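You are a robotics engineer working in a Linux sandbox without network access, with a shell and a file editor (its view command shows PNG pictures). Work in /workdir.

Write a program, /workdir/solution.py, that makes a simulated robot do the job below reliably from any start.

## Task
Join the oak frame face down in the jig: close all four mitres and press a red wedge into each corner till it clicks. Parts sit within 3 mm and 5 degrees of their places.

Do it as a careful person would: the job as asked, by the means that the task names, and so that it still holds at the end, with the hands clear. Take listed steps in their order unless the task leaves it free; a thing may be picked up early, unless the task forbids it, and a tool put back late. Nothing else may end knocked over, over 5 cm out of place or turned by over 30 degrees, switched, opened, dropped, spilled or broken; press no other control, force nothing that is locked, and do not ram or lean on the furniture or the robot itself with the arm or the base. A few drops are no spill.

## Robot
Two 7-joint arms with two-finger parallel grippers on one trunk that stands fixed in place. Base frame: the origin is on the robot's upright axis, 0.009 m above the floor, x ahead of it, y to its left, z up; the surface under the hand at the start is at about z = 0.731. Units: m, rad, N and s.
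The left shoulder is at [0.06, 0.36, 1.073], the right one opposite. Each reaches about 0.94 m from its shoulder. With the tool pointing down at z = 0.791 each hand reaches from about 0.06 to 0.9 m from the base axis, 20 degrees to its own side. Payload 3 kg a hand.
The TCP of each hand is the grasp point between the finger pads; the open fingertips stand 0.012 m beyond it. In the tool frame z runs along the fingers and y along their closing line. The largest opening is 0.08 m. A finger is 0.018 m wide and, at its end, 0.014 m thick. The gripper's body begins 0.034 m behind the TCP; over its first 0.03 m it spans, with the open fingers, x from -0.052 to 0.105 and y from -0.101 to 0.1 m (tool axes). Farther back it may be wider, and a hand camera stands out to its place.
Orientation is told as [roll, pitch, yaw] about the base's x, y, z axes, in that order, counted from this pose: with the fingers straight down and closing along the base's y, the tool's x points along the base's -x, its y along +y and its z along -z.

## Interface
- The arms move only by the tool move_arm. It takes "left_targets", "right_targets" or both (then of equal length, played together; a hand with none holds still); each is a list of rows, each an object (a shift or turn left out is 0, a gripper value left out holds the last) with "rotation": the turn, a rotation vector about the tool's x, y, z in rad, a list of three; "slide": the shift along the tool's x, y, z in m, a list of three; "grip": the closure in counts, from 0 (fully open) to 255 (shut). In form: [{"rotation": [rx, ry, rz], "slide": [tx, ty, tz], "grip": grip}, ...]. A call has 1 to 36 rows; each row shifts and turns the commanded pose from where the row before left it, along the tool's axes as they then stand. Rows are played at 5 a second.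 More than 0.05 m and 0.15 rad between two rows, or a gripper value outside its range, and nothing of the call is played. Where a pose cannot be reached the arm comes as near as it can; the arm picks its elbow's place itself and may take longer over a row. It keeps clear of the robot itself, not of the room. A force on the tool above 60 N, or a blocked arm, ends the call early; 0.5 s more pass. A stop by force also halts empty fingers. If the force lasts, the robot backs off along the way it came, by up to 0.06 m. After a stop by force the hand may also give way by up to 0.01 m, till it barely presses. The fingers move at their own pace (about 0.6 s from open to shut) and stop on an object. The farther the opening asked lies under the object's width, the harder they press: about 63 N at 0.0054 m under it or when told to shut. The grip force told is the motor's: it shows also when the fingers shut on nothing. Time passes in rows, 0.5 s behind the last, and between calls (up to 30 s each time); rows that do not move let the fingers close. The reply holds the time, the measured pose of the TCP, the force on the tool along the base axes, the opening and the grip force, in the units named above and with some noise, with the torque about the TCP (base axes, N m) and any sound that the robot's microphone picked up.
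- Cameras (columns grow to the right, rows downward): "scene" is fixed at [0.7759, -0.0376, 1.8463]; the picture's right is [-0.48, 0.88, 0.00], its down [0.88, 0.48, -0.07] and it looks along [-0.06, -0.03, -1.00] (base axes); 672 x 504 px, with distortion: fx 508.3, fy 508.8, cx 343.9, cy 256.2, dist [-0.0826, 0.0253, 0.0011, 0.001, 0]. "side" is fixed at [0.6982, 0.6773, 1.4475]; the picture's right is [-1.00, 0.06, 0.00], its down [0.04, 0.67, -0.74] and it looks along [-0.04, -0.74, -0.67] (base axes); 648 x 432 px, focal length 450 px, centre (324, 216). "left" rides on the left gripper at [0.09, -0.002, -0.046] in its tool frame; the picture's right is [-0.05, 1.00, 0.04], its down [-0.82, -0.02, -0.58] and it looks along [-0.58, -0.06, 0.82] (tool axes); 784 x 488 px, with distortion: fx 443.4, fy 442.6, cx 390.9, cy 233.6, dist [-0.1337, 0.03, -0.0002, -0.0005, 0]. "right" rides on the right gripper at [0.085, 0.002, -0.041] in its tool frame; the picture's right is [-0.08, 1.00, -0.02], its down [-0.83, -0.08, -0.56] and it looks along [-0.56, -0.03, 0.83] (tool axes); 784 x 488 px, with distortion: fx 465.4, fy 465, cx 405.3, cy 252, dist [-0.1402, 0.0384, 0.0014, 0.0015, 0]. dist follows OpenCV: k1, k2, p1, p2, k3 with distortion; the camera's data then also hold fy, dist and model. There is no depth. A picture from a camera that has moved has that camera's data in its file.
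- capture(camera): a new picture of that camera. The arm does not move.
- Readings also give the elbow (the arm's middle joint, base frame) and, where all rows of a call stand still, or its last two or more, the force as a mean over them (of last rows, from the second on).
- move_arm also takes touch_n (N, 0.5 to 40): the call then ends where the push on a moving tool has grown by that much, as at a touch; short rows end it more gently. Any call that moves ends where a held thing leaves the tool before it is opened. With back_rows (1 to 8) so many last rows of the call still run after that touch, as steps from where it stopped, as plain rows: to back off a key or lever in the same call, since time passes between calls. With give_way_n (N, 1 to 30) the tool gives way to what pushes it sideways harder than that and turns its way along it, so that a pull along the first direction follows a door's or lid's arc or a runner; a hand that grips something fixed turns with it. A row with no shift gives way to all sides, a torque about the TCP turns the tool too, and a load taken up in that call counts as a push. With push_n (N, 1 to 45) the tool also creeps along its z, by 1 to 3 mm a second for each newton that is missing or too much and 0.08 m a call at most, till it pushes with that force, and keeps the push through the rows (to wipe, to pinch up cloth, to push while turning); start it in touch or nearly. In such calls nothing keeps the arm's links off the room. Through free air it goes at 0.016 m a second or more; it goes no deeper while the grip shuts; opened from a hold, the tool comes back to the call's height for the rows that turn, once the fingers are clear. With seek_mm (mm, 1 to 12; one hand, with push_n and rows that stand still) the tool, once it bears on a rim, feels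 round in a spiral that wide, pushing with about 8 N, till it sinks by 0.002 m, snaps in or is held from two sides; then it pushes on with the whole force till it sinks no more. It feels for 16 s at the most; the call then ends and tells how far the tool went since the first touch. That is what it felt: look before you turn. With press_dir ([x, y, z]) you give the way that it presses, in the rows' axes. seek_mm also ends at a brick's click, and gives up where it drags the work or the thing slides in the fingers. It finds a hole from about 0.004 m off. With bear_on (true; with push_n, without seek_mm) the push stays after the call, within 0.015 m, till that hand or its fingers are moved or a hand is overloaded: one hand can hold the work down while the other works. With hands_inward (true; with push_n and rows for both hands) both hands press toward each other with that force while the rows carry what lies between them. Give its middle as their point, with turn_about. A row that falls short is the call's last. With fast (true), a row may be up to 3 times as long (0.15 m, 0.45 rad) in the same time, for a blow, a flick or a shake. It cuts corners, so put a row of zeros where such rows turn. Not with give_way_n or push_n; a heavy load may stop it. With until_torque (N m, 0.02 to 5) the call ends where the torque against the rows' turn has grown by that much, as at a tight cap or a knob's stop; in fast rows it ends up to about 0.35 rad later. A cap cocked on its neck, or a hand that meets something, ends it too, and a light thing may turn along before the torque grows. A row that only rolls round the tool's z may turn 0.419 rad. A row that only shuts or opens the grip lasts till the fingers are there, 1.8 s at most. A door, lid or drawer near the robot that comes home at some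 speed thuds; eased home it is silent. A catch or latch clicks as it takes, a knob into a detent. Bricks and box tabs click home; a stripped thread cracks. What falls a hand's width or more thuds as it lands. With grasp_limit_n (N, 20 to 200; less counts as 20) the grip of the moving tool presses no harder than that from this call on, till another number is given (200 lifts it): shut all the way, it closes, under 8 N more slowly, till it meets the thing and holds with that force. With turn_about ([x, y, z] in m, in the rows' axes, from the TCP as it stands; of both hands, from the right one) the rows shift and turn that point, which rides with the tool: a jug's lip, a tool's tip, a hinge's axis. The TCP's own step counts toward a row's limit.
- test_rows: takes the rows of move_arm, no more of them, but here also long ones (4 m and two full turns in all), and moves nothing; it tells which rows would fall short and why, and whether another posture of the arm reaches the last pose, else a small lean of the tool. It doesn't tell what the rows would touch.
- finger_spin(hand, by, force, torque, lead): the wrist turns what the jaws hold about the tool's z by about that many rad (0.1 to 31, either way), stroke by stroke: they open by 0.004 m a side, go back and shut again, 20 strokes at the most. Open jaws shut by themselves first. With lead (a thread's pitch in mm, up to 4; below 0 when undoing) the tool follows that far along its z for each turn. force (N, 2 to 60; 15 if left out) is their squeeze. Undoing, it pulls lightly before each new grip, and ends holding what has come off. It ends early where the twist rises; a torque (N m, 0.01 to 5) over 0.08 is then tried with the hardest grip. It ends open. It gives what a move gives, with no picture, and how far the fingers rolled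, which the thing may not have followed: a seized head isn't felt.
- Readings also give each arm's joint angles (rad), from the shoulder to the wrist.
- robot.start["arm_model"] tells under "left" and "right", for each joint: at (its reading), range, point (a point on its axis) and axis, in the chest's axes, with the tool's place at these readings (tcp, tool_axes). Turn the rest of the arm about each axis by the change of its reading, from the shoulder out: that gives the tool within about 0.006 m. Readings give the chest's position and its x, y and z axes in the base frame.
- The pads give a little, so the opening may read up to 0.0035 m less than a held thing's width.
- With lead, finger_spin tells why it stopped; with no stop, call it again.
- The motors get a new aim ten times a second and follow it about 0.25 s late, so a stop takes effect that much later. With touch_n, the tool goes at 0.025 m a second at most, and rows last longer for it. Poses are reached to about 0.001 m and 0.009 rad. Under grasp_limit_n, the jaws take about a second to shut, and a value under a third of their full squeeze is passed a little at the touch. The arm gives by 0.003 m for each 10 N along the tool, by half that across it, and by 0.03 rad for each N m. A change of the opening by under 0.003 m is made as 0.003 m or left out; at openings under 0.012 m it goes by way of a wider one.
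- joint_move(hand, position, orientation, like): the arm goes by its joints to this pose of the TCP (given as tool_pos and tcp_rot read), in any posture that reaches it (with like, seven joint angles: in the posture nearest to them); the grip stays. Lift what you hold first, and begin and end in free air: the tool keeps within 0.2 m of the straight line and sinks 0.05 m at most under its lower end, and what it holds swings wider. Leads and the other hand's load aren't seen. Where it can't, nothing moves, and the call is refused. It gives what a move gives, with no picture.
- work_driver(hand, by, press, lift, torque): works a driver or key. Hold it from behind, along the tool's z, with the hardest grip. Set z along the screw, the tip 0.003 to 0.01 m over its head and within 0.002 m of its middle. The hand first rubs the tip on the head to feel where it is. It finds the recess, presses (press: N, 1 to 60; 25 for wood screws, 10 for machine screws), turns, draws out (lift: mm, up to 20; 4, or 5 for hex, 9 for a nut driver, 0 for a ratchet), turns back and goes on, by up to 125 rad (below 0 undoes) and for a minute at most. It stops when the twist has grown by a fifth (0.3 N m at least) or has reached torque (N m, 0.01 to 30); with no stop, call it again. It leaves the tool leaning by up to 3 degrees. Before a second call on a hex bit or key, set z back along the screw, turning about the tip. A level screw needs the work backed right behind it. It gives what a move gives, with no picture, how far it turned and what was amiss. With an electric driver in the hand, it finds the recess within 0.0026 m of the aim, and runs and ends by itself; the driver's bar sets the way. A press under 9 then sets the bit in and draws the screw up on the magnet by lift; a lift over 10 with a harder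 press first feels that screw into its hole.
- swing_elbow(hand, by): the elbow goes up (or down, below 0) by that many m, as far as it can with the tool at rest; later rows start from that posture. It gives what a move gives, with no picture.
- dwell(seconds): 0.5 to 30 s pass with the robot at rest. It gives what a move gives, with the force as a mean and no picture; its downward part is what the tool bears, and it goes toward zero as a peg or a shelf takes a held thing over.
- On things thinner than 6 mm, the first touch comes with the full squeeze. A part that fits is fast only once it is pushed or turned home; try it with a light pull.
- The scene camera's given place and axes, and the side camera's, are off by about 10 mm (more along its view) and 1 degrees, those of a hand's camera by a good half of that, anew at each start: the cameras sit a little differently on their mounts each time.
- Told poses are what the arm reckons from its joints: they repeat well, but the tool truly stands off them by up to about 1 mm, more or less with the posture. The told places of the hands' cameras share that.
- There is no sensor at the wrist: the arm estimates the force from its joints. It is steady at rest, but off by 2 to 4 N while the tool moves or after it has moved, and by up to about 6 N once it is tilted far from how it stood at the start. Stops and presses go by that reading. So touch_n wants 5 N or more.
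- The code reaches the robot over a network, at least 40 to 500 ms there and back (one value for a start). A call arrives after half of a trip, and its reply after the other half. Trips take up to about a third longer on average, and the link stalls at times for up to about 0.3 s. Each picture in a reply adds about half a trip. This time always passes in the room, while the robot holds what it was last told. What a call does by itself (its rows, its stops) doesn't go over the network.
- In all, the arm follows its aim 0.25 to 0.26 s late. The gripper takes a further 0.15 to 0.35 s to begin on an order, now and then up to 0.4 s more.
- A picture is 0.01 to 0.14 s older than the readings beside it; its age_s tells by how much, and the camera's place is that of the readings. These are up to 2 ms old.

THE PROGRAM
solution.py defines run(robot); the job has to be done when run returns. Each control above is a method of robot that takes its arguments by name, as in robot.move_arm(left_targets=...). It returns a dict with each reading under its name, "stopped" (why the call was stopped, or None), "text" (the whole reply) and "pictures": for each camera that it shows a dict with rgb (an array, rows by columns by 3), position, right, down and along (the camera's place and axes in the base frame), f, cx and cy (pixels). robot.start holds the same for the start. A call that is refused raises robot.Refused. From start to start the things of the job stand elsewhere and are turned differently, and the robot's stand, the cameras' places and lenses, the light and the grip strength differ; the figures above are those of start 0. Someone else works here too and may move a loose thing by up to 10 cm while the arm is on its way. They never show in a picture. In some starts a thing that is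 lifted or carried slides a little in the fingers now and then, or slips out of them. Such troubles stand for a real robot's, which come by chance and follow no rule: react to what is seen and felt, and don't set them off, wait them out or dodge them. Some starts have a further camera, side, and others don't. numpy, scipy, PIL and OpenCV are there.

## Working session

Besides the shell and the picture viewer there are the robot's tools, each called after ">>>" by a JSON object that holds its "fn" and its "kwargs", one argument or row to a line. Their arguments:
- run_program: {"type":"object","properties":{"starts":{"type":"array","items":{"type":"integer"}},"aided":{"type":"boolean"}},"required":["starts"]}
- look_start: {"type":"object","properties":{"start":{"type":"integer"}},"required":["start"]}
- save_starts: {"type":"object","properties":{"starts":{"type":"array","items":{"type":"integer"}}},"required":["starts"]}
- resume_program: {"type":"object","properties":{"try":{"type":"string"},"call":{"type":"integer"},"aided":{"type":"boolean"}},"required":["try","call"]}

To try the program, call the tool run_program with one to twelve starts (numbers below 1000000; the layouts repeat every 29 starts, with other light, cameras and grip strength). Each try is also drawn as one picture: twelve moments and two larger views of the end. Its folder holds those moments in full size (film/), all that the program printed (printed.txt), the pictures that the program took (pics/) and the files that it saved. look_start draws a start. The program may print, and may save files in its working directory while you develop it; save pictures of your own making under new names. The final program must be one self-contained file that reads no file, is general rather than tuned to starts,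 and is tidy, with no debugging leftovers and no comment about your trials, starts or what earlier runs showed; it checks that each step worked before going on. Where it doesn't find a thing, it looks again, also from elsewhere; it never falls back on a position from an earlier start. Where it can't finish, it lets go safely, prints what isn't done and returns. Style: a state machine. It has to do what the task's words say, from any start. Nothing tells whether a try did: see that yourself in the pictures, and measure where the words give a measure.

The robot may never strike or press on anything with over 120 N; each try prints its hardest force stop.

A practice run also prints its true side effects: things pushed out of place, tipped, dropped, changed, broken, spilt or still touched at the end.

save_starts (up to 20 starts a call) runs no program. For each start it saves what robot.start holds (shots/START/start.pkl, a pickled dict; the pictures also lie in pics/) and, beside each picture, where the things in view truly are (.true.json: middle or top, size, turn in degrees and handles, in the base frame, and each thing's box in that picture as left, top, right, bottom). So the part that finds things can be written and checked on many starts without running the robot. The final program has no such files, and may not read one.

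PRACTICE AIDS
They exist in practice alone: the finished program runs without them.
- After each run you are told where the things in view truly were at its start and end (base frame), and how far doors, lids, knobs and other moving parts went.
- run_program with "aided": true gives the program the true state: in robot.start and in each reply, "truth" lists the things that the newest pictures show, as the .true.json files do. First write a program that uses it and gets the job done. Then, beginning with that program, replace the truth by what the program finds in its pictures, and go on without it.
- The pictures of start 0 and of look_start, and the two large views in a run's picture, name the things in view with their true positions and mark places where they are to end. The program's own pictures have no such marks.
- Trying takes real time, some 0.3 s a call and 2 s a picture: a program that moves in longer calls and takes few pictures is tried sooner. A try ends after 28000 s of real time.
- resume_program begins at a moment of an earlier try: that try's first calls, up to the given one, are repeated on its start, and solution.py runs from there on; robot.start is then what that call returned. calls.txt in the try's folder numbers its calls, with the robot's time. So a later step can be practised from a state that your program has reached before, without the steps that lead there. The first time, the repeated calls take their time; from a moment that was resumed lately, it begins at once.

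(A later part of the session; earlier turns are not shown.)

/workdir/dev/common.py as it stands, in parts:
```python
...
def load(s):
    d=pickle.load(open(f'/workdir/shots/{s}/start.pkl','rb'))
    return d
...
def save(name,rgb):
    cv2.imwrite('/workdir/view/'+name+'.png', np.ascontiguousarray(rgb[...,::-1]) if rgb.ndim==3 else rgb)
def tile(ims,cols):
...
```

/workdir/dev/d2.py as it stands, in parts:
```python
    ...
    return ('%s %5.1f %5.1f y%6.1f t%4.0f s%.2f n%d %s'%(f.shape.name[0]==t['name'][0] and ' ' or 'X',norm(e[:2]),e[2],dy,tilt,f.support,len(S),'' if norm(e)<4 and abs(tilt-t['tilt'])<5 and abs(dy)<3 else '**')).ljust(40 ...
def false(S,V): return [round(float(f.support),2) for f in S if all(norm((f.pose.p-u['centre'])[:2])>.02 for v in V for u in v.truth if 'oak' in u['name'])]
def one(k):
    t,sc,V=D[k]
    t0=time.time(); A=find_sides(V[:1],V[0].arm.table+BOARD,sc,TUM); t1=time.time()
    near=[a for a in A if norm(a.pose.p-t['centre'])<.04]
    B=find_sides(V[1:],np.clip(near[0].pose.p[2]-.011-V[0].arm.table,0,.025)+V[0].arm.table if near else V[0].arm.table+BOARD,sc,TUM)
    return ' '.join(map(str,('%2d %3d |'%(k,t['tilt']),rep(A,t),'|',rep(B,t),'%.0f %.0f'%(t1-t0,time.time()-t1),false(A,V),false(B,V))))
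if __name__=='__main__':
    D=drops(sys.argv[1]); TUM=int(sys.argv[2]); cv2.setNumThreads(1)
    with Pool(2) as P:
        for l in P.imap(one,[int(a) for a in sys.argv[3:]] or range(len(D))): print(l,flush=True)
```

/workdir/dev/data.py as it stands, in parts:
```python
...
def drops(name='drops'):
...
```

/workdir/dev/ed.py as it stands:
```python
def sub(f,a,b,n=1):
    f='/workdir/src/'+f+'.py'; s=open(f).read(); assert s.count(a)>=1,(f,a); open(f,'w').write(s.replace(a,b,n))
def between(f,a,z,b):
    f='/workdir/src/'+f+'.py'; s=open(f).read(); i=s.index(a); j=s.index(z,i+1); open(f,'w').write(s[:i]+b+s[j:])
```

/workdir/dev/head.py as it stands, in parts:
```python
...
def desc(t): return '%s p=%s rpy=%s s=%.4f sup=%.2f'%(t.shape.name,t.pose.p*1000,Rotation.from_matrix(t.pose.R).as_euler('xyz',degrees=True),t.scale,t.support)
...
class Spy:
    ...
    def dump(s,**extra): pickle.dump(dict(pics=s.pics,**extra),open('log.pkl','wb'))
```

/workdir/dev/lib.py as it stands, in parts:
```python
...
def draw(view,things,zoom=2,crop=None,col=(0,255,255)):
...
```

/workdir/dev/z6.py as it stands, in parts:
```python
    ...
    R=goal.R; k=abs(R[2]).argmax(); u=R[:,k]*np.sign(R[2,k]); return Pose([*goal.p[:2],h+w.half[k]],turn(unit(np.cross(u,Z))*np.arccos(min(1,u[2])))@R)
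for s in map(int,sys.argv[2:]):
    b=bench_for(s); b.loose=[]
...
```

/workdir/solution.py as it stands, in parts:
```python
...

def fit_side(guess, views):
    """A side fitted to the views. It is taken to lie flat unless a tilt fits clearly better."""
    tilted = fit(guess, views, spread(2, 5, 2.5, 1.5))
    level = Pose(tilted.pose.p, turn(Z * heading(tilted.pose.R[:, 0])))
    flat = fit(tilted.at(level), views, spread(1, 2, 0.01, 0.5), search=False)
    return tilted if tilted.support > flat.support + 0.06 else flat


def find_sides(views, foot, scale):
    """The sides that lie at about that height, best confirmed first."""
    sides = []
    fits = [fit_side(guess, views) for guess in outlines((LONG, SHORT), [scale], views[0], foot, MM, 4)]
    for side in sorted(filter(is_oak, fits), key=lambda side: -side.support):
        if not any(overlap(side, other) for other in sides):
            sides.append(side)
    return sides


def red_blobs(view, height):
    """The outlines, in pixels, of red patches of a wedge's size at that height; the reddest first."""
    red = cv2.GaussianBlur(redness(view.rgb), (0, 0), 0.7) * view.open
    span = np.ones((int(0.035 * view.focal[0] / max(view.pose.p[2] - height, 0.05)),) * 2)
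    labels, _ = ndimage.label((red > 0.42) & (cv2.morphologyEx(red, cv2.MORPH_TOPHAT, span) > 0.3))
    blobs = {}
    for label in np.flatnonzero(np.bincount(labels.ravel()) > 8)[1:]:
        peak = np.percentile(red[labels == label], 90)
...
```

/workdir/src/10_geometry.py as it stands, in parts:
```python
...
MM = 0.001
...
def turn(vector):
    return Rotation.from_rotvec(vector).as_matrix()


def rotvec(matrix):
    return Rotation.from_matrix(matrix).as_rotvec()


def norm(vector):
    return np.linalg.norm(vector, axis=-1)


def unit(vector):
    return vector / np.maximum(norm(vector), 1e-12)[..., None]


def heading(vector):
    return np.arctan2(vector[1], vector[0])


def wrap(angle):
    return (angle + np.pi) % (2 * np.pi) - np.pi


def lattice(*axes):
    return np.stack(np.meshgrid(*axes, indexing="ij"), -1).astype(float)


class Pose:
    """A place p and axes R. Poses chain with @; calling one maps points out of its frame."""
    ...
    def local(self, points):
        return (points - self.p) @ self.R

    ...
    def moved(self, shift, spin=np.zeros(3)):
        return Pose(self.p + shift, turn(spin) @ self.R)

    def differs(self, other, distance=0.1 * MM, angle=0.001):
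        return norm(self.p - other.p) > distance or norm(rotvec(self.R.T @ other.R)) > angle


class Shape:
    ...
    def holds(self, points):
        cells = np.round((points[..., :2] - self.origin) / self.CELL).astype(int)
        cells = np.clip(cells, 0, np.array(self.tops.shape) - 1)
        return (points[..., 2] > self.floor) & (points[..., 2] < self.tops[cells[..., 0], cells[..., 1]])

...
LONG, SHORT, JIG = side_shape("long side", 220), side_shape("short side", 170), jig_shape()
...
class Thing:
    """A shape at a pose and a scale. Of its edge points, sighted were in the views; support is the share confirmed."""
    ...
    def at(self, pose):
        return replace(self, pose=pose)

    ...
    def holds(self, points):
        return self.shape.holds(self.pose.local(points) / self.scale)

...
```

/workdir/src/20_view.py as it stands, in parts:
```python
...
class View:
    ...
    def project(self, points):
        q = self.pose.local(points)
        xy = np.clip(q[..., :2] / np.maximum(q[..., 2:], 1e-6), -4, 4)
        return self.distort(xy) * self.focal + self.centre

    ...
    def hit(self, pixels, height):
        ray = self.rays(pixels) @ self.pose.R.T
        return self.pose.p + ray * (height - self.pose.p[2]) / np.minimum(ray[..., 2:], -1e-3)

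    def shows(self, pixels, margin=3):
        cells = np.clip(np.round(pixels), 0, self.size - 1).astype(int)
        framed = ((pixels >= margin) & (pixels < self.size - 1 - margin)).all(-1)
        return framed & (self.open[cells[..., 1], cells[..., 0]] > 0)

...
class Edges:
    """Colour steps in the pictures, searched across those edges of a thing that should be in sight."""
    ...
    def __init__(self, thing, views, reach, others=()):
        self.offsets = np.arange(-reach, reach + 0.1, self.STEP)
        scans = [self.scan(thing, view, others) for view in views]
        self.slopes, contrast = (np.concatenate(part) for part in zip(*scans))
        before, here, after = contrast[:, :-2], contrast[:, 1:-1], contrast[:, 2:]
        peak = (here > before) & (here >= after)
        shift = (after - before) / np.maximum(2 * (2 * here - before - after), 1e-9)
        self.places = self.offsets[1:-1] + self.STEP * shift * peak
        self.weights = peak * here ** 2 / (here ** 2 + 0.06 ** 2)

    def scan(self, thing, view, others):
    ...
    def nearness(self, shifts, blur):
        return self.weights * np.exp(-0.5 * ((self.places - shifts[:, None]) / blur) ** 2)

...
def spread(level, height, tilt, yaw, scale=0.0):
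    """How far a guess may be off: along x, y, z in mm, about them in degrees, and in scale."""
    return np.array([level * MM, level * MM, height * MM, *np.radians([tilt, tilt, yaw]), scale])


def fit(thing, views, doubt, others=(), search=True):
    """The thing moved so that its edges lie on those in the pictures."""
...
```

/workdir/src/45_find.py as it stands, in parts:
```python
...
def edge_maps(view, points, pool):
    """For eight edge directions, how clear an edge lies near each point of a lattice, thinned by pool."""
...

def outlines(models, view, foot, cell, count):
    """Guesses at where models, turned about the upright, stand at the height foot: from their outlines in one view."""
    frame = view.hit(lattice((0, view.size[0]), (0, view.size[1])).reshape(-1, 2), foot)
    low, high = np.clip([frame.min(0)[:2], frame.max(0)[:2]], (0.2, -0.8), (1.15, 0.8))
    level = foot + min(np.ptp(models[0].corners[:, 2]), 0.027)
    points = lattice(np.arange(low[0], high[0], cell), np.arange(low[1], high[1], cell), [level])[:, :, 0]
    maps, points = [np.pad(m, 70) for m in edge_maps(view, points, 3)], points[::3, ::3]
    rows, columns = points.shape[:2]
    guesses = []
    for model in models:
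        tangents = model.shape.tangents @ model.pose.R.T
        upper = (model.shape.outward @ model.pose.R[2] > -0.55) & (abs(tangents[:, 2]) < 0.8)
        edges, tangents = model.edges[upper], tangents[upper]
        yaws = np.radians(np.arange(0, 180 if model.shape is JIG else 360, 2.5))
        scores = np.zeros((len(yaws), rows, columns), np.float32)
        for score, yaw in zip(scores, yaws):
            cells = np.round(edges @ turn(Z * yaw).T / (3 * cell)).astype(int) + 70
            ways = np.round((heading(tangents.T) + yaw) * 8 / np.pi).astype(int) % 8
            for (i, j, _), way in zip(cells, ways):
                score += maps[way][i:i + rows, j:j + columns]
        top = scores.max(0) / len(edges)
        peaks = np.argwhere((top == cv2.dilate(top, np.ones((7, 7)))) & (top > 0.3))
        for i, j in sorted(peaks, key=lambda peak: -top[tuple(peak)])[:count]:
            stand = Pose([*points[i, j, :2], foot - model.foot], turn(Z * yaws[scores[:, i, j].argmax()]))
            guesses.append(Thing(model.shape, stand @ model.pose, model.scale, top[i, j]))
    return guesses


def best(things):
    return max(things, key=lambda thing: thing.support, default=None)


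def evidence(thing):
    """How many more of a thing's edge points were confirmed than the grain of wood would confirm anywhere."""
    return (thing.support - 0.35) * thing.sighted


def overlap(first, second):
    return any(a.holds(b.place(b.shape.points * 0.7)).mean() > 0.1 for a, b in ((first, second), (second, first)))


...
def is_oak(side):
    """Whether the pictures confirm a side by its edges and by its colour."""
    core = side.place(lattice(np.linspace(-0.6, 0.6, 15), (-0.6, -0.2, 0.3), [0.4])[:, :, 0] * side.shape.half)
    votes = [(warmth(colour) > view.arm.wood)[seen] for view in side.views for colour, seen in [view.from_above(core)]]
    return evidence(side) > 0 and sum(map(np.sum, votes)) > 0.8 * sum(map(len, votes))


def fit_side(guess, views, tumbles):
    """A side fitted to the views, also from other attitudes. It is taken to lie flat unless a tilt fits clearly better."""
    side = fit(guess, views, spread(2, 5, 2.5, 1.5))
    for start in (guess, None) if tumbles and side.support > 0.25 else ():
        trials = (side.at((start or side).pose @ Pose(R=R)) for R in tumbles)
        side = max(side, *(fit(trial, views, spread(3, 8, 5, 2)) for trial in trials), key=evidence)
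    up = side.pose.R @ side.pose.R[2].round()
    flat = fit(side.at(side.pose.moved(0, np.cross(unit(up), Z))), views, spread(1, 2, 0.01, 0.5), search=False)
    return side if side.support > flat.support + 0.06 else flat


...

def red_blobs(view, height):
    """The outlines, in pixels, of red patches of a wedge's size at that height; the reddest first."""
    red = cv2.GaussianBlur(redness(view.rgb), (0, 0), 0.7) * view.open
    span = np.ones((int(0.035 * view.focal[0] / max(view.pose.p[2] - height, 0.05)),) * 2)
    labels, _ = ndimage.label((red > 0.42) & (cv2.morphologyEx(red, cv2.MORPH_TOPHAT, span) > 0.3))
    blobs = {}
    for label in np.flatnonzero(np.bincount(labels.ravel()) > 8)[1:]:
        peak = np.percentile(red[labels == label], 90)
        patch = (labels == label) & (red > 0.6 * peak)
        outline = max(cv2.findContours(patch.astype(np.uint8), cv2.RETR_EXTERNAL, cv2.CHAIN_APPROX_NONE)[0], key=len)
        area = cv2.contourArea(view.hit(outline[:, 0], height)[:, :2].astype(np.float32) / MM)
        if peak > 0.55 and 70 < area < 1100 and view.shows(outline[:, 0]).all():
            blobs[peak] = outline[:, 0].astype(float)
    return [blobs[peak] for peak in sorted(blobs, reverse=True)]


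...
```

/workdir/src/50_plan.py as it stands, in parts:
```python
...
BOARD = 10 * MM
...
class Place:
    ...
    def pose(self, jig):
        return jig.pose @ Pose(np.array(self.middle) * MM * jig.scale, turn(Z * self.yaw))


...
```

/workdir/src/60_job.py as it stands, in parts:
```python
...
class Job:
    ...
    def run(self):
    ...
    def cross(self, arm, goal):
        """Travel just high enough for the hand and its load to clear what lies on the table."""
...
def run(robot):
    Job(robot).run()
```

```bash
cd /workdir/dev && cat > d4.py <<'E'
# best-fit true poses for the samples
from data import *
import sys
from multiprocessing import Pool
def one(k):
    t,sc,V=D[k]; shape=LONG if 'long' in t['name'] else SHORT; F=[]
    tl=np.radians(t['tilt'])
    for pitch in np.radians([0,4,-4,8,-8,12,-12]):
        c=np.cos(tl)/np.cos(pitch)
        if abs(c)>1.001: continue
        for s in (1,-1):
            R=Rotation.from_euler('xyz',[s*np.arccos(np.clip(c,-1,1)),pitch,np.radians(t['yaw'])]).as_matrix()
            F.append(fit(Thing(shape,Pose(t['centre'],R),sc),V[1:],spread(1,2,1.5,.5)))
    f=best(F); print(k,t['tilt'],desc(f),f.sighted,(f.pose.p-t['centre'])*1000,flush=True)
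    return f.pose.p,f.pose.R
D=drops('drops')
with Pool(2) as P: T=P.map(one,range(len(D)))
pickle.dump(T,open('drops_true.pkl','wb'))
E
export OMP_NUM_THREADS=1 OPENBLAS_NUM_THREADS=1; python d4.py | sort -n | grep -E '^(3|6|7|11|19|20|28|29) '
cat > d5.py <<'E'
from data import *
import sys
D=drops('drops'); T=pickle.load(open('drops_true.pkl','rb'))
for k in (3,6,7,11,19,20,29):
    t,sc,V=D[k]; shape=LONG if 'long' in t['name'] else SHORT; P=Pose(*T[k])
    for v in V[:2]:
        G=outlines([Thing(shape,Pose(R=turn(X*np.pi/2*(t['tilt']>60))),sc)],v,v.arm.table+BOARD,MM,30)
        print(k,'top %.2f'%G[0].support,[(i,round(float(g.support),2),(P.local(g.pose.p)*1000).round().tolist(),round(np.degrees(wrap(heading(g.pose.R[:,0])-heading(P.R[:,0]))))) for i,g in enumerate(G) if norm(g.pose.p-P.p)<.025][:3])
E
python d5.py
```

```text
3 90 short side p=[637.34 121.66 765.11] rpy=[ 90.92   0.33 173.98] s=0.9382 sup=0.67 447 [ 0.34 -0.34 -0.89]
6 90 long side p=[775.93 -62.54 766.62] rpy=[90.72  0.09 91.56] s=0.9382 sup=0.58 468 [ 0.93 -0.54  0.62]
7 9 short side p=[800.65 -50.22 755.25] rpy=[ 8.03  4.69 53.21] s=1.0368 sup=0.77 252 [-0.35 -0.22  1.25]
11 11 short side p=[745.67  -6.97 783.39] rpy=[  9.09   4.05 -63.02] s=1.0312 sup=0.55 328 [ 0.67 -0.97 -1.61]
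19 90 short side p=[694.96 -14.74 754.75] rpy=[  90.73   -0.14 -170.44] s=0.9405 sup=0.60 449 [-0.04 -0.74  0.75]
20 92 short side p=[ 732.41 -337.85  771.44] rpy=[ 92.58  12.36 -13.98] s=0.9405 sup=0.58 448 [-0.59 -0.85  0.44]
28 0 long side p=[721.65 143.35 761.02] rpy=[  -0.8    -1.33 -132.01] s=1.0679 sup=0.55 282 [-1.35  2.35 -0.98]
29 90 short side p=[720.6  145.51 759.33] rpy=[ 90.96   0.02 -25.52] s=1.0714 sup=0.69 405 [-0.4   0.51  0.33]
3 top 0.59 [(5, 0.54, [-9.0, 11.0, -3.0], -1)]
3 top 0.62 [(4, 0.5, [4.0, 11.0, -2.0], 1), (6, 0.46, [0.0, 11.0, 22.0], -21), (7, 0.46, [-11.0, 11.0, -1.0], -1)]
6 top 0.55 [(1, 0.51, [6.0, 9.0, -8.0], 1), (2, 0.49, [6.0, 9.0, -20.0], 8)]
6 top 0.56 [(0, 0.56, [0.0, 9.0, -16.0], 13), (1, 0.54, [6.0, 9.0, 2.0], 1), (2, 0.53, [-9.0, 9.0, 1.0], 1)]
7 top 0.76 [(0, 0.76, [1.0, 0.0, -0.0], -1)]
7 top 0.75 [(0, 0.75, [0.0, -3.0, 0.0], -1)]
11 top 0.77 [(0, 0.77, [-1.0, -2.0, -13.0], 1)]
11 top 0.74 [(0, 0.74, [-2.0, -1.0, -14.0], 1)]
19 top 0.63 [(5, 0.6, [-2.0, 10.0, -3.0], 0), (12, 0.54, [12.0, 10.0, -13.0], 10)]
19 top 0.65 [(0, 0.65, [18.0, 10.0, 10.0], 170), (1, 0.62, [3.0, 10.0, 7.0], 173)]
20 top 0.66 [(17, 0.51, [-13.0, -10.0, 0.0], 1), (19, 0.5, [2.0, -6.0, -1.0], -179)]
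20 top 0.58 [(9, 0.45, [-0.0, -7.0, 3.0], -4)]
29 top 0.59 [(0, 0.59, [16.0, -1.0, -2.0], -179)]
29 top 0.65 [(0, 0.65, [16.0, -1.0, -0.0], -179), (1, 0.64, [-4.0, -1.0, -1.0], 1)]
```

```bash
cd /workdir/dev && python - <<'E'
from ed import *
between('45_find','def outlines(','def best(','''def outlines(models, view, foot, cell, count):
    """Guesses at where models, turned about the upright, stand at the height foot: from their outlines in one view."""
    frame = view.hit(lattice((0, view.size[0]), (0, view.size[1])).reshape(-1, 2), foot)
    low, high = np.clip([frame.min(0)[:2], frame.max(0)[:2]], (0.2, -0.8), (1.15, 0.8))
    floor = lattice(np.arange(low[0], high[0], cell), np.arange(low[1], high[1], cell), [foot])[:, :, 0]
    spots, storey = floor[::3, ::3], 7 * MM
    rows, columns = spots.shape[:2]
    maps = lru_cache(lambda level: [np.pad(m, 70) for m in edge_maps(view, floor + Z * storey * level, 3)])
    guesses = []
    for model in models:
        tangents = model.shape.tangents @ model.pose.R.T
        upper = (model.shape.outward @ model.pose.R[2] > -0.55) & (abs(tangents[:, 2]) < 0.8)
        edges, bearings = model.edges[upper], heading(tangents[upper].T)
        levels = [maps(round((z - model.foot) / storey)) for z in edges[:, 2]]
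        yaws = np.radians(np.arange(0, 180 if model.shape is JIG else 360, 2.5))
        scores = np.zeros((len(yaws), rows, columns), np.float32)
        for score, yaw in zip(scores, yaws):
            cells = np.round(edges @ turn(Z * yaw).T / (3 * cell)).astype(int) + 70
            for (i, j, _), level, way in zip(cells, levels, np.round((bearings + yaw) * 8 / np.pi).astype(int) % 8):
                score += level[way][i:i + rows, j:j + columns]
        top = scores.max(0) / len(edges)
        peaks = np.argwhere((top == cv2.dilate(top, np.ones((7, 7)))) & (top > 0.3))
        for i, j in sorted(peaks, key=lambda peak: -top[tuple(peak)])[:count]:
            stand = Pose(spots[i, j] - Z * model.foot, turn(Z * yaws[scores[:, i, j].argmax()]))
            guesses.append(Thing(model.shape, stand @ model.pose, model.scale, top[i, j]))
    return guesses


''')
E
export OMP_NUM_THREADS=1 OPENBLAS_NUM_THREADS=1; time python d5.py; sed -i 's/table+BOARD/table+BOARD\/2/' d5.py; python d5.py
```

```text
3 top 0.61 [(0, 0.61, [0.0, 11.0, -1.0], 1)]
3 top 0.60 [(2, 0.57, [-5.0, 11.0, -1.0], -1)]
6 top 0.56 [(1, 0.53, [3.0, 9.0, -2.0], 1), (3, 0.52, [-0.0, 9.0, -17.0], 8)]
6 top 0.62 [(0, 0.62, [-3.0, 9.0, 2.0], 1), (1, 0.57, [9.0, 9.0, -19.0], 16)]
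7 top 0.76 [(0, 0.76, [1.0, 0.0, -0.0], -1), (2, 0.49, [-8.0, -22.0, 2.0], 179), (9, 0.45, [7.0, 23.0, -3.0], -141)]
7 top 0.75 [(0, 0.75, [-1.0, -0.0, -0.0], -1)]
11 top 0.75 [(0, 0.75, [-1.0, -2.0, -13.0], 1)]
11 top 0.69 [(0, 0.69, [2.0, 0.0, -14.0], -2)]
19 top 0.64 [(0, 0.64, [4.0, 10.0, 13.0], 173)]
19 top 0.67 [(0, 0.67, [6.0, 10.0, 8.0], 173)]
20 top 0.62 [(7, 0.56, [-13.0, -10.0, 0.0], -1), (8, 0.56, [2.0, -6.0, -1.0], 1)]
20 top 0.57 [(3, 0.53, [-4.0, -8.0, 1.0], 1)]
29 top 0.68 [(0, 0.68, [-0.0, -1.0, -1.0], 1)]
29 top 0.75 [(0, 0.75, [2.0, -1.0, -1.0], 1)]
3 top 0.62 [(0, 0.62, [-2.0, 6.0, 0.0], 1)]
3 top 0.60 [(0, 0.6, [-1.0, 6.0, 1.0], 1)]
6 top 0.55 [(1, 0.55, [0.0, 4.0, -2.0], 1)]
6 top 0.67 [(0, 0.67, [0.0, 4.0, 3.0], -2), (1, 0.56, [13.0, 4.0, -21.0], 16), (2, 0.56, [-2.0, 4.0, -21.0], 16)]
7 top 0.75 [(0, 0.75, [-1.0, -2.0, -5.0], -1)]
7 top 0.78 [(0, 0.78, [0.0, -1.0, -5.0], -1), (2, 0.48, [-5.0, -23.0, -2.0], 179)]
11 top 0.70 [(0, 0.7, [3.0, -2.0, -18.0], -2)]
11 top 0.67 [(0, 0.67, [4.0, 2.0, -19.0], -4)]
19 top 0.67 [(0, 0.67, [1.0, 5.0, -2.0], 0)]
19 top 0.66 [(0, 0.66, [2.0, 5.0, 10.0], 173), (1, 0.65, [1.0, 5.0, -2.0], 0)]
20 top 0.60 [(5, 0.57, [-10.0, -14.0, 2.0], -1)]
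20 top 0.56 [(0, 0.56, [-3.0, -12.0, 2.0], 1)]
29 top 0.69 [(0, 0.69, [0.0, -5.0, 1.0], 1)]
29 top 0.77 [(0, 0.77, [-0.0, -6.0, -0.0], 1)]
real	0m10.545s
user	0m10.059s
sys	0m0.786s
```

```bash
cd /workdir/dev && python - <<'E'
from ed import *
sub('20_view','''        self.places = self.offsets[1:-1] + self.STEP * shift * peak
        self.weights = peak * here ** 2 / (here ** 2 + 0.06 ** 2)
''','''        peaks_first = np.argsort(~peak, kind="stable")[:, :peak.sum(1).max(initial=1)]
        self.places = np.take_along_axis(self.offsets[1:-1] + self.STEP * shift * peak, peaks_first, 1)
        self.weights = np.take_along_axis(peak * here ** 2 / (here ** 2 + 0.06 ** 2), peaks_first, 1)
''')
E
cat > d6.py <<'E'
from data import *
import cProfile,pstats
t,sc,V=drops('drops')[3]; P=Pose(*pickle.load(open('drops_true.pkl','rb'))[3])
cProfile.run('for i in range(20): fit(Thing(SHORT,P,sc),V[1:],spread(3,8,5,2))','/tmp/prof')
pstats.Stats('/tmp/prof').sort_stats('cumtime').print_stats(14)
E
export OMP_NUM_THREADS=1 OPENBLAS_NUM_THREADS=1; python d6.py | tail -20 | cut -c1-130
```

```text
   Ordered by: cumulative time
   List reduced from 165 to 14 due to restriction <14>

   ncalls  tottime  percall  cumtime  percall filename:lineno(function)
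        1    0.000    0.000    1.440    1.440 {built-in method builtins.exec}
        1    0.000    0.000    1.440    1.440 <string>:1(<module>)
       20    0.002    0.000    1.440    0.072 /workdir/src/20_view.py:147(fit)
       80    0.012    0.000    0.752    0.009 /workdir/src/20_view.py:81(__init__)
      160    0.082    0.001    0.717    0.004 /workdir/src/20_view.py:92(scan)
       20    0.060    0.003    0.448    0.022 /workdir/src/20_view.py:121(best_changes)
     6300    0.357    0.000    0.357    0.000 /workdir/src/20_view.py:115(nearness)
    11380    0.265    0.000    0.265    0.000 {method 'reduce' of 'numpy.ufunc' objects}
      100    0.000    0.000    0.225    0.002 {built-in method builtins.max}
      320    0.213    0.001    0.213    0.001 {built-in method scipy.ndimage._nd_image.correlate1d}
      280    0.000    0.000    0.203    0.001 /workdir/src/20_view.py:158(<genexpr>)
      200    0.054    0.000    0.203    0.001 /workdir/src/20_view.py:129(settle)
```

```bash
cd /workdir/dev && cat > d7.py <<'E'
from data import *
import sys
from multiprocessing import Pool
def feats(f,views):
    e=Edges(f,views,12)
    if len(e.slopes)<20: return None
    near=e.nearness(np.zeros(len(e.slopes)),.9).max(1)
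    chance=np.mean([e.nearness(np.full(len(near),s),.9).max(1) for s in np.arange(-9,9.1,1)],0)
    idx=[]
    for v in views:
        P=f.edges; s=P+f.shape.outward@f.pose.R.T*.3*MM; s=s+np.geomspace(.7*MM,.06,20)[:,None,None]*unit(v.pose.p-P)
        idx+=list(np.flatnonzero(v.shows(v.project(P))&~f.holds(s).any(0)))
    return dict(shape=f.shape.name,p=f.pose.p,R=f.pose.R,sup=f.support,near=near,chance=chance,idx=np.array(idx),oak=is_oak(replace(f,support=1)))
def one(k):
    t,sc,V=D[k]; out=[]
    for views in (V[:1],V[1:]):
        F=[]
        for R in (np.eye(3),turn(X*np.pi/2)):
            for gi,g in enumerate(outlines([Thing(s,Pose(R=R),sc) for s in(LONG,SHORT)],views[0],V[0].arm.table+.006,MM,4)):
                for ti,T in enumerate([turn(Y*flip)@turn(X*roll) for flip in (0,np.pi) for roll in (0,.4,-.4)]):
                    f=fit(g.at(g.pose@Pose(R=T)),views,spread(3,8,5,2))
                    if f.support>.35: f=max(f,fit(f,views,spread(2,5,4,1.5)),key=lambda f:f.support)
                    if x:=feats(f,views): F.append(dict(x,g=(R[2,2]<.5,gi,ti),gs=g.support))
        out.append(F)
    return out
D=drops('drops'); cv2.setNumThreads(1)
with Pool(2) as P: pickle.dump(P.map(one,range(len(D)),1),open('d7.pkl','wb'))
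E
export OMP_NUM_THREADS=1 OPENBLAS_NUM_THREADS=1; time python d7.py
cat > d8.py <<'E'
from data import *
D=pickle.load(open('drops.pkl','rb')); F=pickle.load(open('d7.pkl','rb')); T=pickle.load(open('drops_true.pkl','rb'))
SH={s.name:s for s in(LONG,SHORT)}
def groups(f):
    s=SH[f['shape']]; P=s.points[f['idx']]; lon=abs(s.tangents[f['idx'],0])>.99
    return lon,~lon&(P[:,0]>0),~lon&(P[:,0]<0)
def S0(f): return (f['sup']-.35)*len(f['near'])
def S1(f): return (f['near']-f['chance']).sum()
def S2(f): return (f['near']-f['chance']-.15).sum()
def S3(f):
    e=f['near']-f['chance']; l,a,b=groups(f); return e[l].sum()+2*min(e[a].sum(),e[b].sum())
def S4(f):
    e=f['near']-f['chance']; l,a,b=groups(f); return e.sum()+2*min(e[a].sum(),e[b].sum())
def S5(f):
    e=f['near']-.25; l,a,b=groups(f); return e[l].sum()+2*min(e[a].sum(),e[b].sum())
def S6(f): return (f['sup']-.35-.08*(f['R'][2,2]<-.5))*len(f['near'])
def S7(f): return (f['near']-f['chance']-.1-.08*(f['R'][2,2]<-.5)).sum()
for which in (0,1):
  for S in (S0,S1,S2,S3,S4,S5,S6,S7):
    o=[];fa=[];tr=[]
    for k,(d,FF) in enumerate(zip(D,F)):
        oaks=[u for p in d['pics'] for u in p['truth'] if 'oak' in u['name']]
        L=[f for f in FF[which] if f['oak']]
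        good=lambda f:f['shape'][0]==d['t']['name'][0] and norm((f['p']-T[k][0])*[1,1,which*.5+.3])<.005 and norm(rotvec(f['R'].T@T[k][1]))<.25
        a=max([S(f) for f in L if good(f)],default=1); b=max([S(f) for f in L if not good(f) and norm(f['p']-T[k][0])<.04],default=1)
        c=max([S(f) for f in L if all(norm(f['p']-u['centre'])>.05 for u in oaks)],default=0)
        o.append((round(float(a/b),2),k)); fa.append(round(c)); tr.append(round(a))
    print(which,S.__name__,sorted(o)[:6],'true',sorted(tr)[:5],'false',sorted(fa)[-4:])
E
python d8.py
```

```text
0 S0 [(0.02, 17), (0.07, 20), (0.88, 11), (1.02, 1), (1.04, 7), (1.04, 23)] true [1, 1, 44, 48, 50] false [38, 39, 48, 54]
0 S1 [(0.01, 17), (0.03, 20), (0.83, 5), (0.85, 11), (0.89, 7), (0.93, 23)] true [1, 1, 63, 68, 69] false [81, 86, 92, 96]
0 S2 [(0.02, 17), (0.09, 20), (0.86, 11), (0.9, 28), (0.96, 1), (0.96, 23)] true [1, 1, 40, 42, 46] false [45, 52, 59, 61]
0 S3 [(0.01, 17), (0.03, 20), (0.73, 11), (0.79, 7), (0.86, 5), (0.89, 28)] true [1, 1, 61, 64, 66] false [77, 80, 90, 96]
0 S4 [(0.01, 17), (0.02, 20), (0.71, 23), (0.8, 27), (0.82, 5), (0.83, 11)] true [1, 1, 97, 100, 103] false [117, 117, 137, 144]
0 S5 [(0.01, 17), (0.04, 20), (0.83, 11), (0.85, 7), (0.98, 23), (1.03, 28)] true [1, 1, 62, 65, 67] false [61, 62, 64, 80]
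0 S6 [(0.03, 17), (0.12, 20), (0.88, 23), (0.93, 11), (1.04, 7), (1.08, 21)] true [1, 1, 44, 47, 48] false [38, 39, 48, 54]
0 S7 [(0.02, 17), (0.1, 20), (0.86, 11), (0.87, 23), (0.92, 5), (0.97, 7)] true [1, 1, 48, 50, 53] false [54, 57, 63, 70]
1 S0 [(0.02, 19), (0.96, 26), (1.02, 11), (1.11, 7), (1.11, 28), (1.18, 4)] true [1, 56, 67, 71, 76] false [24, 36, 43, 52]
1 S1 [(0.01, 19), (0.91, 28), (0.95, 26), (1.04, 11), (1.06, 7), (1.1, 4)] true [1, 90, 111, 113, 120] false [92, 102, 117, 137]
1 S2 [(0.02, 19), (0.84, 28), (0.9, 26), (0.98, 11), (1.09, 4), (1.09, 7)] true [1, 44, 63, 71, 74] false [39, 46, 53, 67]
1 S3 [(0.01, 19), (0.75, 26), (0.94, 11), (0.96, 28), (1.08, 7), (1.1, 2)] true [1, 88, 100, 101, 106] false [84, 100, 116, 136]
1 S4 [(0.0, 19), (0.86, 26), (1.08, 28), (1.1, 20), (1.14, 11), (1.16, 29)] true [1, 126, 151, 179, 179] false [121, 158, 167, 213]
1 S5 [(0.01, 19), (0.76, 26), (0.96, 11), (1.07, 28), (1.13, 7), (1.16, 10)] true [1, 75, 89, 93, 99] false [60, 63, 83, 94]
1 S6 [(0.02, 19), (1.11, 28), (1.24, 26), (1.38, 3), (1.38, 16), (1.39, 20)] true [1, 50, 51, 55, 56] false [24, 36, 43, 52]
1 S7 [(0.01, 19), (0.86, 28), (1.15, 26), (1.19, 27), (1.23, 24), (1.25, 3)] true [1, 58, 62, 66, 70] false [60, 66, 70, 90]
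real	4m16.429s
user	8m6.545s
sys	0m4.484s
```

```bash
cd /workdir/dev && python - <<'E'
from ed import *
between('45_find','def evidence(','def overlap','''def evidence(side):
    """How many more of a side's edge points were confirmed than any wood's grain would. A plain face has less to show."""
    return (side.support - (0.43 if side.pose.R[2, 2] < -0.5 else 0.35)) * side.sighted


''')
between('45_find','def fit_side(','def red_blobs','''def fit_side(guess, views):
    """A side fitted to the views, either way round. It is taken to lie level unless a tilt fits clearly better."""
    trials = [fit(guess.at(guess.pose @ Pose(R=turn(Y * flip) @ turn(X * roll))), views, spread(3, 8, 5, 2))
              for flip in (0, np.pi) for roll in (0, 0.4, -0.4)]
    trials += [fit(trial, views, spread(2, 5, 4, 1.5)) for trial in sorted(trials, key=evidence)[-3:] if evidence(trial) > 0]
    side = max(trials, key=evidence)
    levelled = side.pose.moved(0, np.cross(side.pose.R @ nearest_axis(side.pose.R[2]), Z))
    level = fit(side.at(levelled), views, spread(1, 2, 0.01, 0.5), search=False)
    return side if side.support > level.support + 0.06 else level


def find_sides(views, foot, scale):
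    """The sides at about that height, on a face or on their edge; the best confirmed first."""
    models = [Thing(shape, Pose(R=turn(X * roll)), scale) for shape in (LONG, SHORT) for roll in (0, np.pi / 2)]
    guesses, sides = [], []
    for guess in (guess for view in views for guess in outlines(models, view, foot, MM, 4)):
        if all(guess.shape is not other.shape or guess.pose.differs(other.pose, 8 * MM, 0.06) for other in guesses):
            guesses.append(guess)
    for side in sorted(filter(is_oak, (fit_side(guess, views) for guess in guesses)), key=evidence, reverse=True):
        if not any(overlap(side, other) for other in sides):
            sides.append(side)
    return sides


''')
sub('10_geometry','def lattice(','''def nearest_axis(vector):
    return np.sign(vector) * np.eye(3)[abs(vector).argmax()]


def lattice(''')
s=open('d2.py').read().replace(',sc,TUM)',',sc)').replace('; TUM=int(sys.argv[2])','').replace('sys.argv[3:]','sys.argv[2:]').replace('table+BOARD,sc); t1','table+.006,sc); t1').replace('near[0].pose.p[2]-.011-','near[0].foot-')
s=s.replace('round(float(f.support),2) for f in S','(round(float(f.support),2),round(evidence(f))) for f in S')
open('d2.py','w').write(s)
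E
cat >> d8.py <<'E'
print('guess scores of true fits')
for which in (0,1):
    o=[]
    for k,(d,FF) in enumerate(zip(D,F)):
        good=lambda f:f['shape'][0]==d['t']['name'][0] and norm((f['p']-T[k][0])*[1,1,which*.5+.3])<.005 and norm(rotvec(f['R'].T@T[k][1]))<.25
        o.append(round(float(max([f['gs'] for f in FF[which] if good(f)],default=0)),2))
    print(sorted(o)[:12], np.percentile([f['gs'] for FF in F for f in FF[which]],[10,25,50,75]))
E
python d8.py | tail -3; export OMP_NUM_THREADS=1 OPENBLAS_NUM_THREADS=1; time python d2.py drops
```

```text
guess scores of true fits
[0.0, 0.0, 0.5, 0.55, 0.56, 0.57, 0.57, 0.59, 0.62, 0.63, 0.65, 0.65] [0.48 0.52 0.56 0.61]
[0.0, 0.5, 0.51, 0.52, 0.56, 0.57, 0.57, 0.58, 0.59, 0.62, 0.63, 0.64] [0.43 0.49 0.53 0.57]
 0   0 |     0.7   0.3 y   0.4 t   0 s0.62 n5     |     0.5  -0.1 y   0.4 t   0 s0.66 n1     6 13 [(0.39, 9)] []
 1   0 |     0.5   1.8 y   0.1 t   0 s0.85 n4     |     0.4  -0.1 y   0.1 t   0 s0.78 n3     6 15 [(0.48, 29)] [(0.37, 5)]
 2   0 |     0.6   0.4 y   0.3 t   4 s0.69 n8     |     0.2   1.1 y   0.1 t   0 s0.64 n2     6 17 [(0.45, 23)] [(0.43, 27)]
 3  90 |     0.8  -1.1 y  -0.0 t  90 s0.68 n4     |     0.6  -0.9 y  -0.0 t  90 s0.65 n2     5 14 [(0.7, 64), (0.48, 20)] []
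 4   0 |     1.0   0.6 y   0.4 t   0 s0.74 n3     |     0.8  -0.1 y   0.5 t   0 s0.66 n1     5 16 [] []
 5   0 |     1.0   1.6 y  -0.5 t   0 s0.63 n5     |     0.8  -0.2 y  -0.4 t   0 s0.68 n3     5 14 [(0.51, 36)] []
 6  90 |     1.0   1.3 y  -0.3 t  90 s0.60 n3     |     1.2   0.7 y  -0.5 t  90 s0.58 n2     6 14 [(0.47, 23)] [(0.37, 9)]
 7   9 |     0.6   1.8 y   0.2 t   8 s0.75 n3     |     0.4   1.3 y   0.2 t   9 s0.78 n2     5 15 [(0.69, 49), (0.36, 2)] [(0.38, 12)]
 8   0 |     0.8   1.8 y  -0.2 t   0 s0.70 n4     |     0.5   1.2 y  -0.3 t   0 s0.67 n1     5 14 [(0.4, 9), (0.37, 5)] []
 9   0 |     0.7   3.0 y   0.2 t   0 s0.71 n5     |     0.8   0.4 y   0.2 t   0 s0.62 n2     5 15 [(0.58, 37), (0.47, 28)] []
10   0 |     0.2   2.2 y   0.2 t   0 s0.68 n4     |     0.5   0.8 y   0.1 t   0 s0.68 n1     5 14 [(0.38, 6)] []
11  11 |     2.0   3.5 y  -0.4 t  10 s0.65 n5     |     1.2  -1.7 y  -0.0 t  10 s0.55 n3     6 17 [(0.58, 34), (0.48, 32)] [(0.61, 63)]
12  27 |     1.5  -0.4 y   0.2 t  24 s0.69 n4     |     1.4  -1.9 y   0.2 t  26 s0.64 n4     6 16 [(0.47, 24)] []
13  28 |     0.4  -0.3 y  -0.2 t  26 s0.63 n5     |     0.5   0.5 y  -0.1 t  27 s0.65 n1     6 15 [] []
14   4 |     0.1  -3.0 y  -0.2 t   0 s0.72 n5     |     1.1  -1.5 y   0.3 t   4 s0.67 n2     6 16 [(0.43, 16), (0.35, 1)] []
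15   0 |     0.9   0.6 y  -0.4 t   0 s0.81 n3     |     0.5   1.3 y  -0.5 t   0 s0.65 n1     7 18 [(0.57, 50), (0.55, 46)] []
16   0 |     0.4   0.7 y   0.1 t   0 s0.77 n1     |     0.5   1.3 y   0.1 t   0 s0.73 n1     6 17 [] []
17 170 |     0.9  -1.2 y 179.6 t  12 s0.57 n3 **  |     0.6  -1.2 y  -0.4 t 170 s0.60 n2     6 16 [] []
18   0 |     1.4   1.0 y   0.3 t   0 s0.76 n1     |     1.3   0.7 y   0.2 t   0 s0.74 n1     6 15 [] []
19  90 |     0.9   0.8 y  -0.5 t  90 s0.68 n3     |     0.8   0.8 y  -0.5 t  90 s0.59 n2     6 14 [] []
20  92 |    23.6 -14.6 y-146.1 t  26 s0.40 n4 **  |     1.0   0.4 y   0.0 t  93 s0.58 n3     5 15 [(0.45, 19), (0.4, 9)] [(0.37, 7)]
21 180 |     1.2   2.7 y  -0.5 t 169 s0.76 n4 **  |     0.3  -0.4 y   0.3 t 180 s0.76 n2     5 14 [(0.55, 46)] []
22  11 |     0.9  -1.9 y  -0.3 t   8 s0.74 n3     |     0.5   1.3 y  -0.3 t  11 s0.71 n1     6 16 [(0.45, 22)] []
23 180 |     0.8   1.1 y   0.1 t 180 s0.72 n3     |     0.7   0.5 y  -0.0 t 180 s0.61 n2     6 14 [] []
24 180 |     3.1   2.2 y  -0.1 t 180 s0.73 n3     |     1.9   3.2 y  -0.3 t 180 s0.58 n2     5 15 [] [(0.38, 11)]
25  16 |     1.6   4.9 y   0.0 t  16 s0.72 n4 **  |     0.9   3.8 y  -0.1 t  15 s0.70 n2     5 15 [(0.56, 48)] [(0.4, 18)]
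26   0 |     0.7   2.4 y   0.1 t   0 s0.84 n4     |     1.7   4.4 y  -0.7 t   0 s0.65 n4 **  5 15 [(0.59, 54)] [(0.41, 27)]
27 178 |     2.4  -1.6 y  -0.7 t 180 s0.78 n4     |     0.4   1.0 y  -0.5 t 177 s0.67 n1     6 13 [(0.69, 44), (0.53, 23)] []
28   0 |     0.3  -1.1 y   0.9 t   0 s0.70 n3     | X  23.4   5.7 y   0.8 t   5 s0.52 n3 **  5 13 [] [(0.52, 50), (0.51, 45)]
29  90 |     0.7   0.5 y   0.5 t  90 s0.68 n3     |     0.7   0.3 y   0.5 t  90 s0.66 n2     5 13 [(0.77, 40), (0.49, 14)] []
30 180 |     1.2   1.8 y  -0.1 t 180 s0.84 n4     |     1.0   1.2 y   0.0 t 180 s0.86 n2     5 13 [(0.66, 36)] []
real	5m28.583s
user	10m27.973s
sys	0m4.892s
```

```bash
cd /workdir/dev && cat > d9.py <<'E'
from data import *
D=drops('drops'); M=pickle.load(open('mounts.pkl','rb')); ims=[]
for k in (11,28,15,3):
    t,sc,V=D[k]
    if k==28:
        for v in V:
            x=M['025_start605',v.arm.name]['new']; v.pose=v.told@Pose(x[:3],turn(x[3:6]))
    W=V[1:] if k in (11,28) else V[:1]
    S=find_sides(W,V[0].arm.table+(.025 if k==11 else .008),sc)
    for s in S: print(k,desc(s),round(evidence(s)),np.mean([v.shows(v.project(s.edges)) for v in W]))
    ims.append(draw(W[0],S,1))
save('p',tile(ims,2))
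E
export OMP_NUM_THREADS=1 OPENBLAS_NUM_THREADS=1; python d9.py
```

```text
11 short side p=[745.68  -6.99 783.36] rpy=[  9.09   4.07 -63.02] s=1.0312 sup=0.55 67 1.0
11 short side p=[665.03 252.95 766.87] rpy=[ -0.     0.   -61.84] s=1.0312 sup=0.61 63 0.5716981132075472
11 short side p=[ 811.6  -282.23  767.99] rpy=[-0.   -0.   32.68] s=1.0312 sup=0.47 32 0.5867924528301887
11 long side p=[735.24   9.48 751.17] rpy=[179.74  -0.05 116.92] s=1.0312 sup=0.46 7 1.0
28 long side p=[721.78 142.61 762.27] rpy=[  -0.     -0.   -132.72] s=1.0679 sup=0.68 95 0.9892857142857143
28 long side p=[689.35   9.27 769.55] rpy=[   0.     -0.   -179.69] s=1.0679 sup=0.69 90 0.7428571428571429
28 short side p=[787.99 -62.37 768.95] rpy=[-0.01  0.   90.24] s=1.0679 sup=0.52 44 0.6471698113207547
15 long side p=[ 773.76 -173.17  750.6 ] rpy=[  0.     0.   -87.45] s=1.0249 sup=0.81 92 1.0
15 short side p=[ 747.68 -163.64  739.22] rpy=[101.23   3.23 -86.83] s=1.0249 sup=0.56 47 1.0
3 long side p=[556.65 202.08 768.12] rpy=[ 0.    0.   29.13] s=0.9382 sup=0.81 89 1.0
3 short side p=[637.1  121.22 764.92] rpy=[ 90.     0.   173.99] s=0.9382 sup=0.68 74 1.0
3 long side p=[514.91 294.05 766.43] rpy=[0.   0.   0.93] s=0.9382 sup=0.80 55 0.6571428571428571
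3 long side p=[607.13 153.35 758.88] rpy=[ 9.18  2.55 -7.76] s=0.9382 sup=0.47 19 1.0
```

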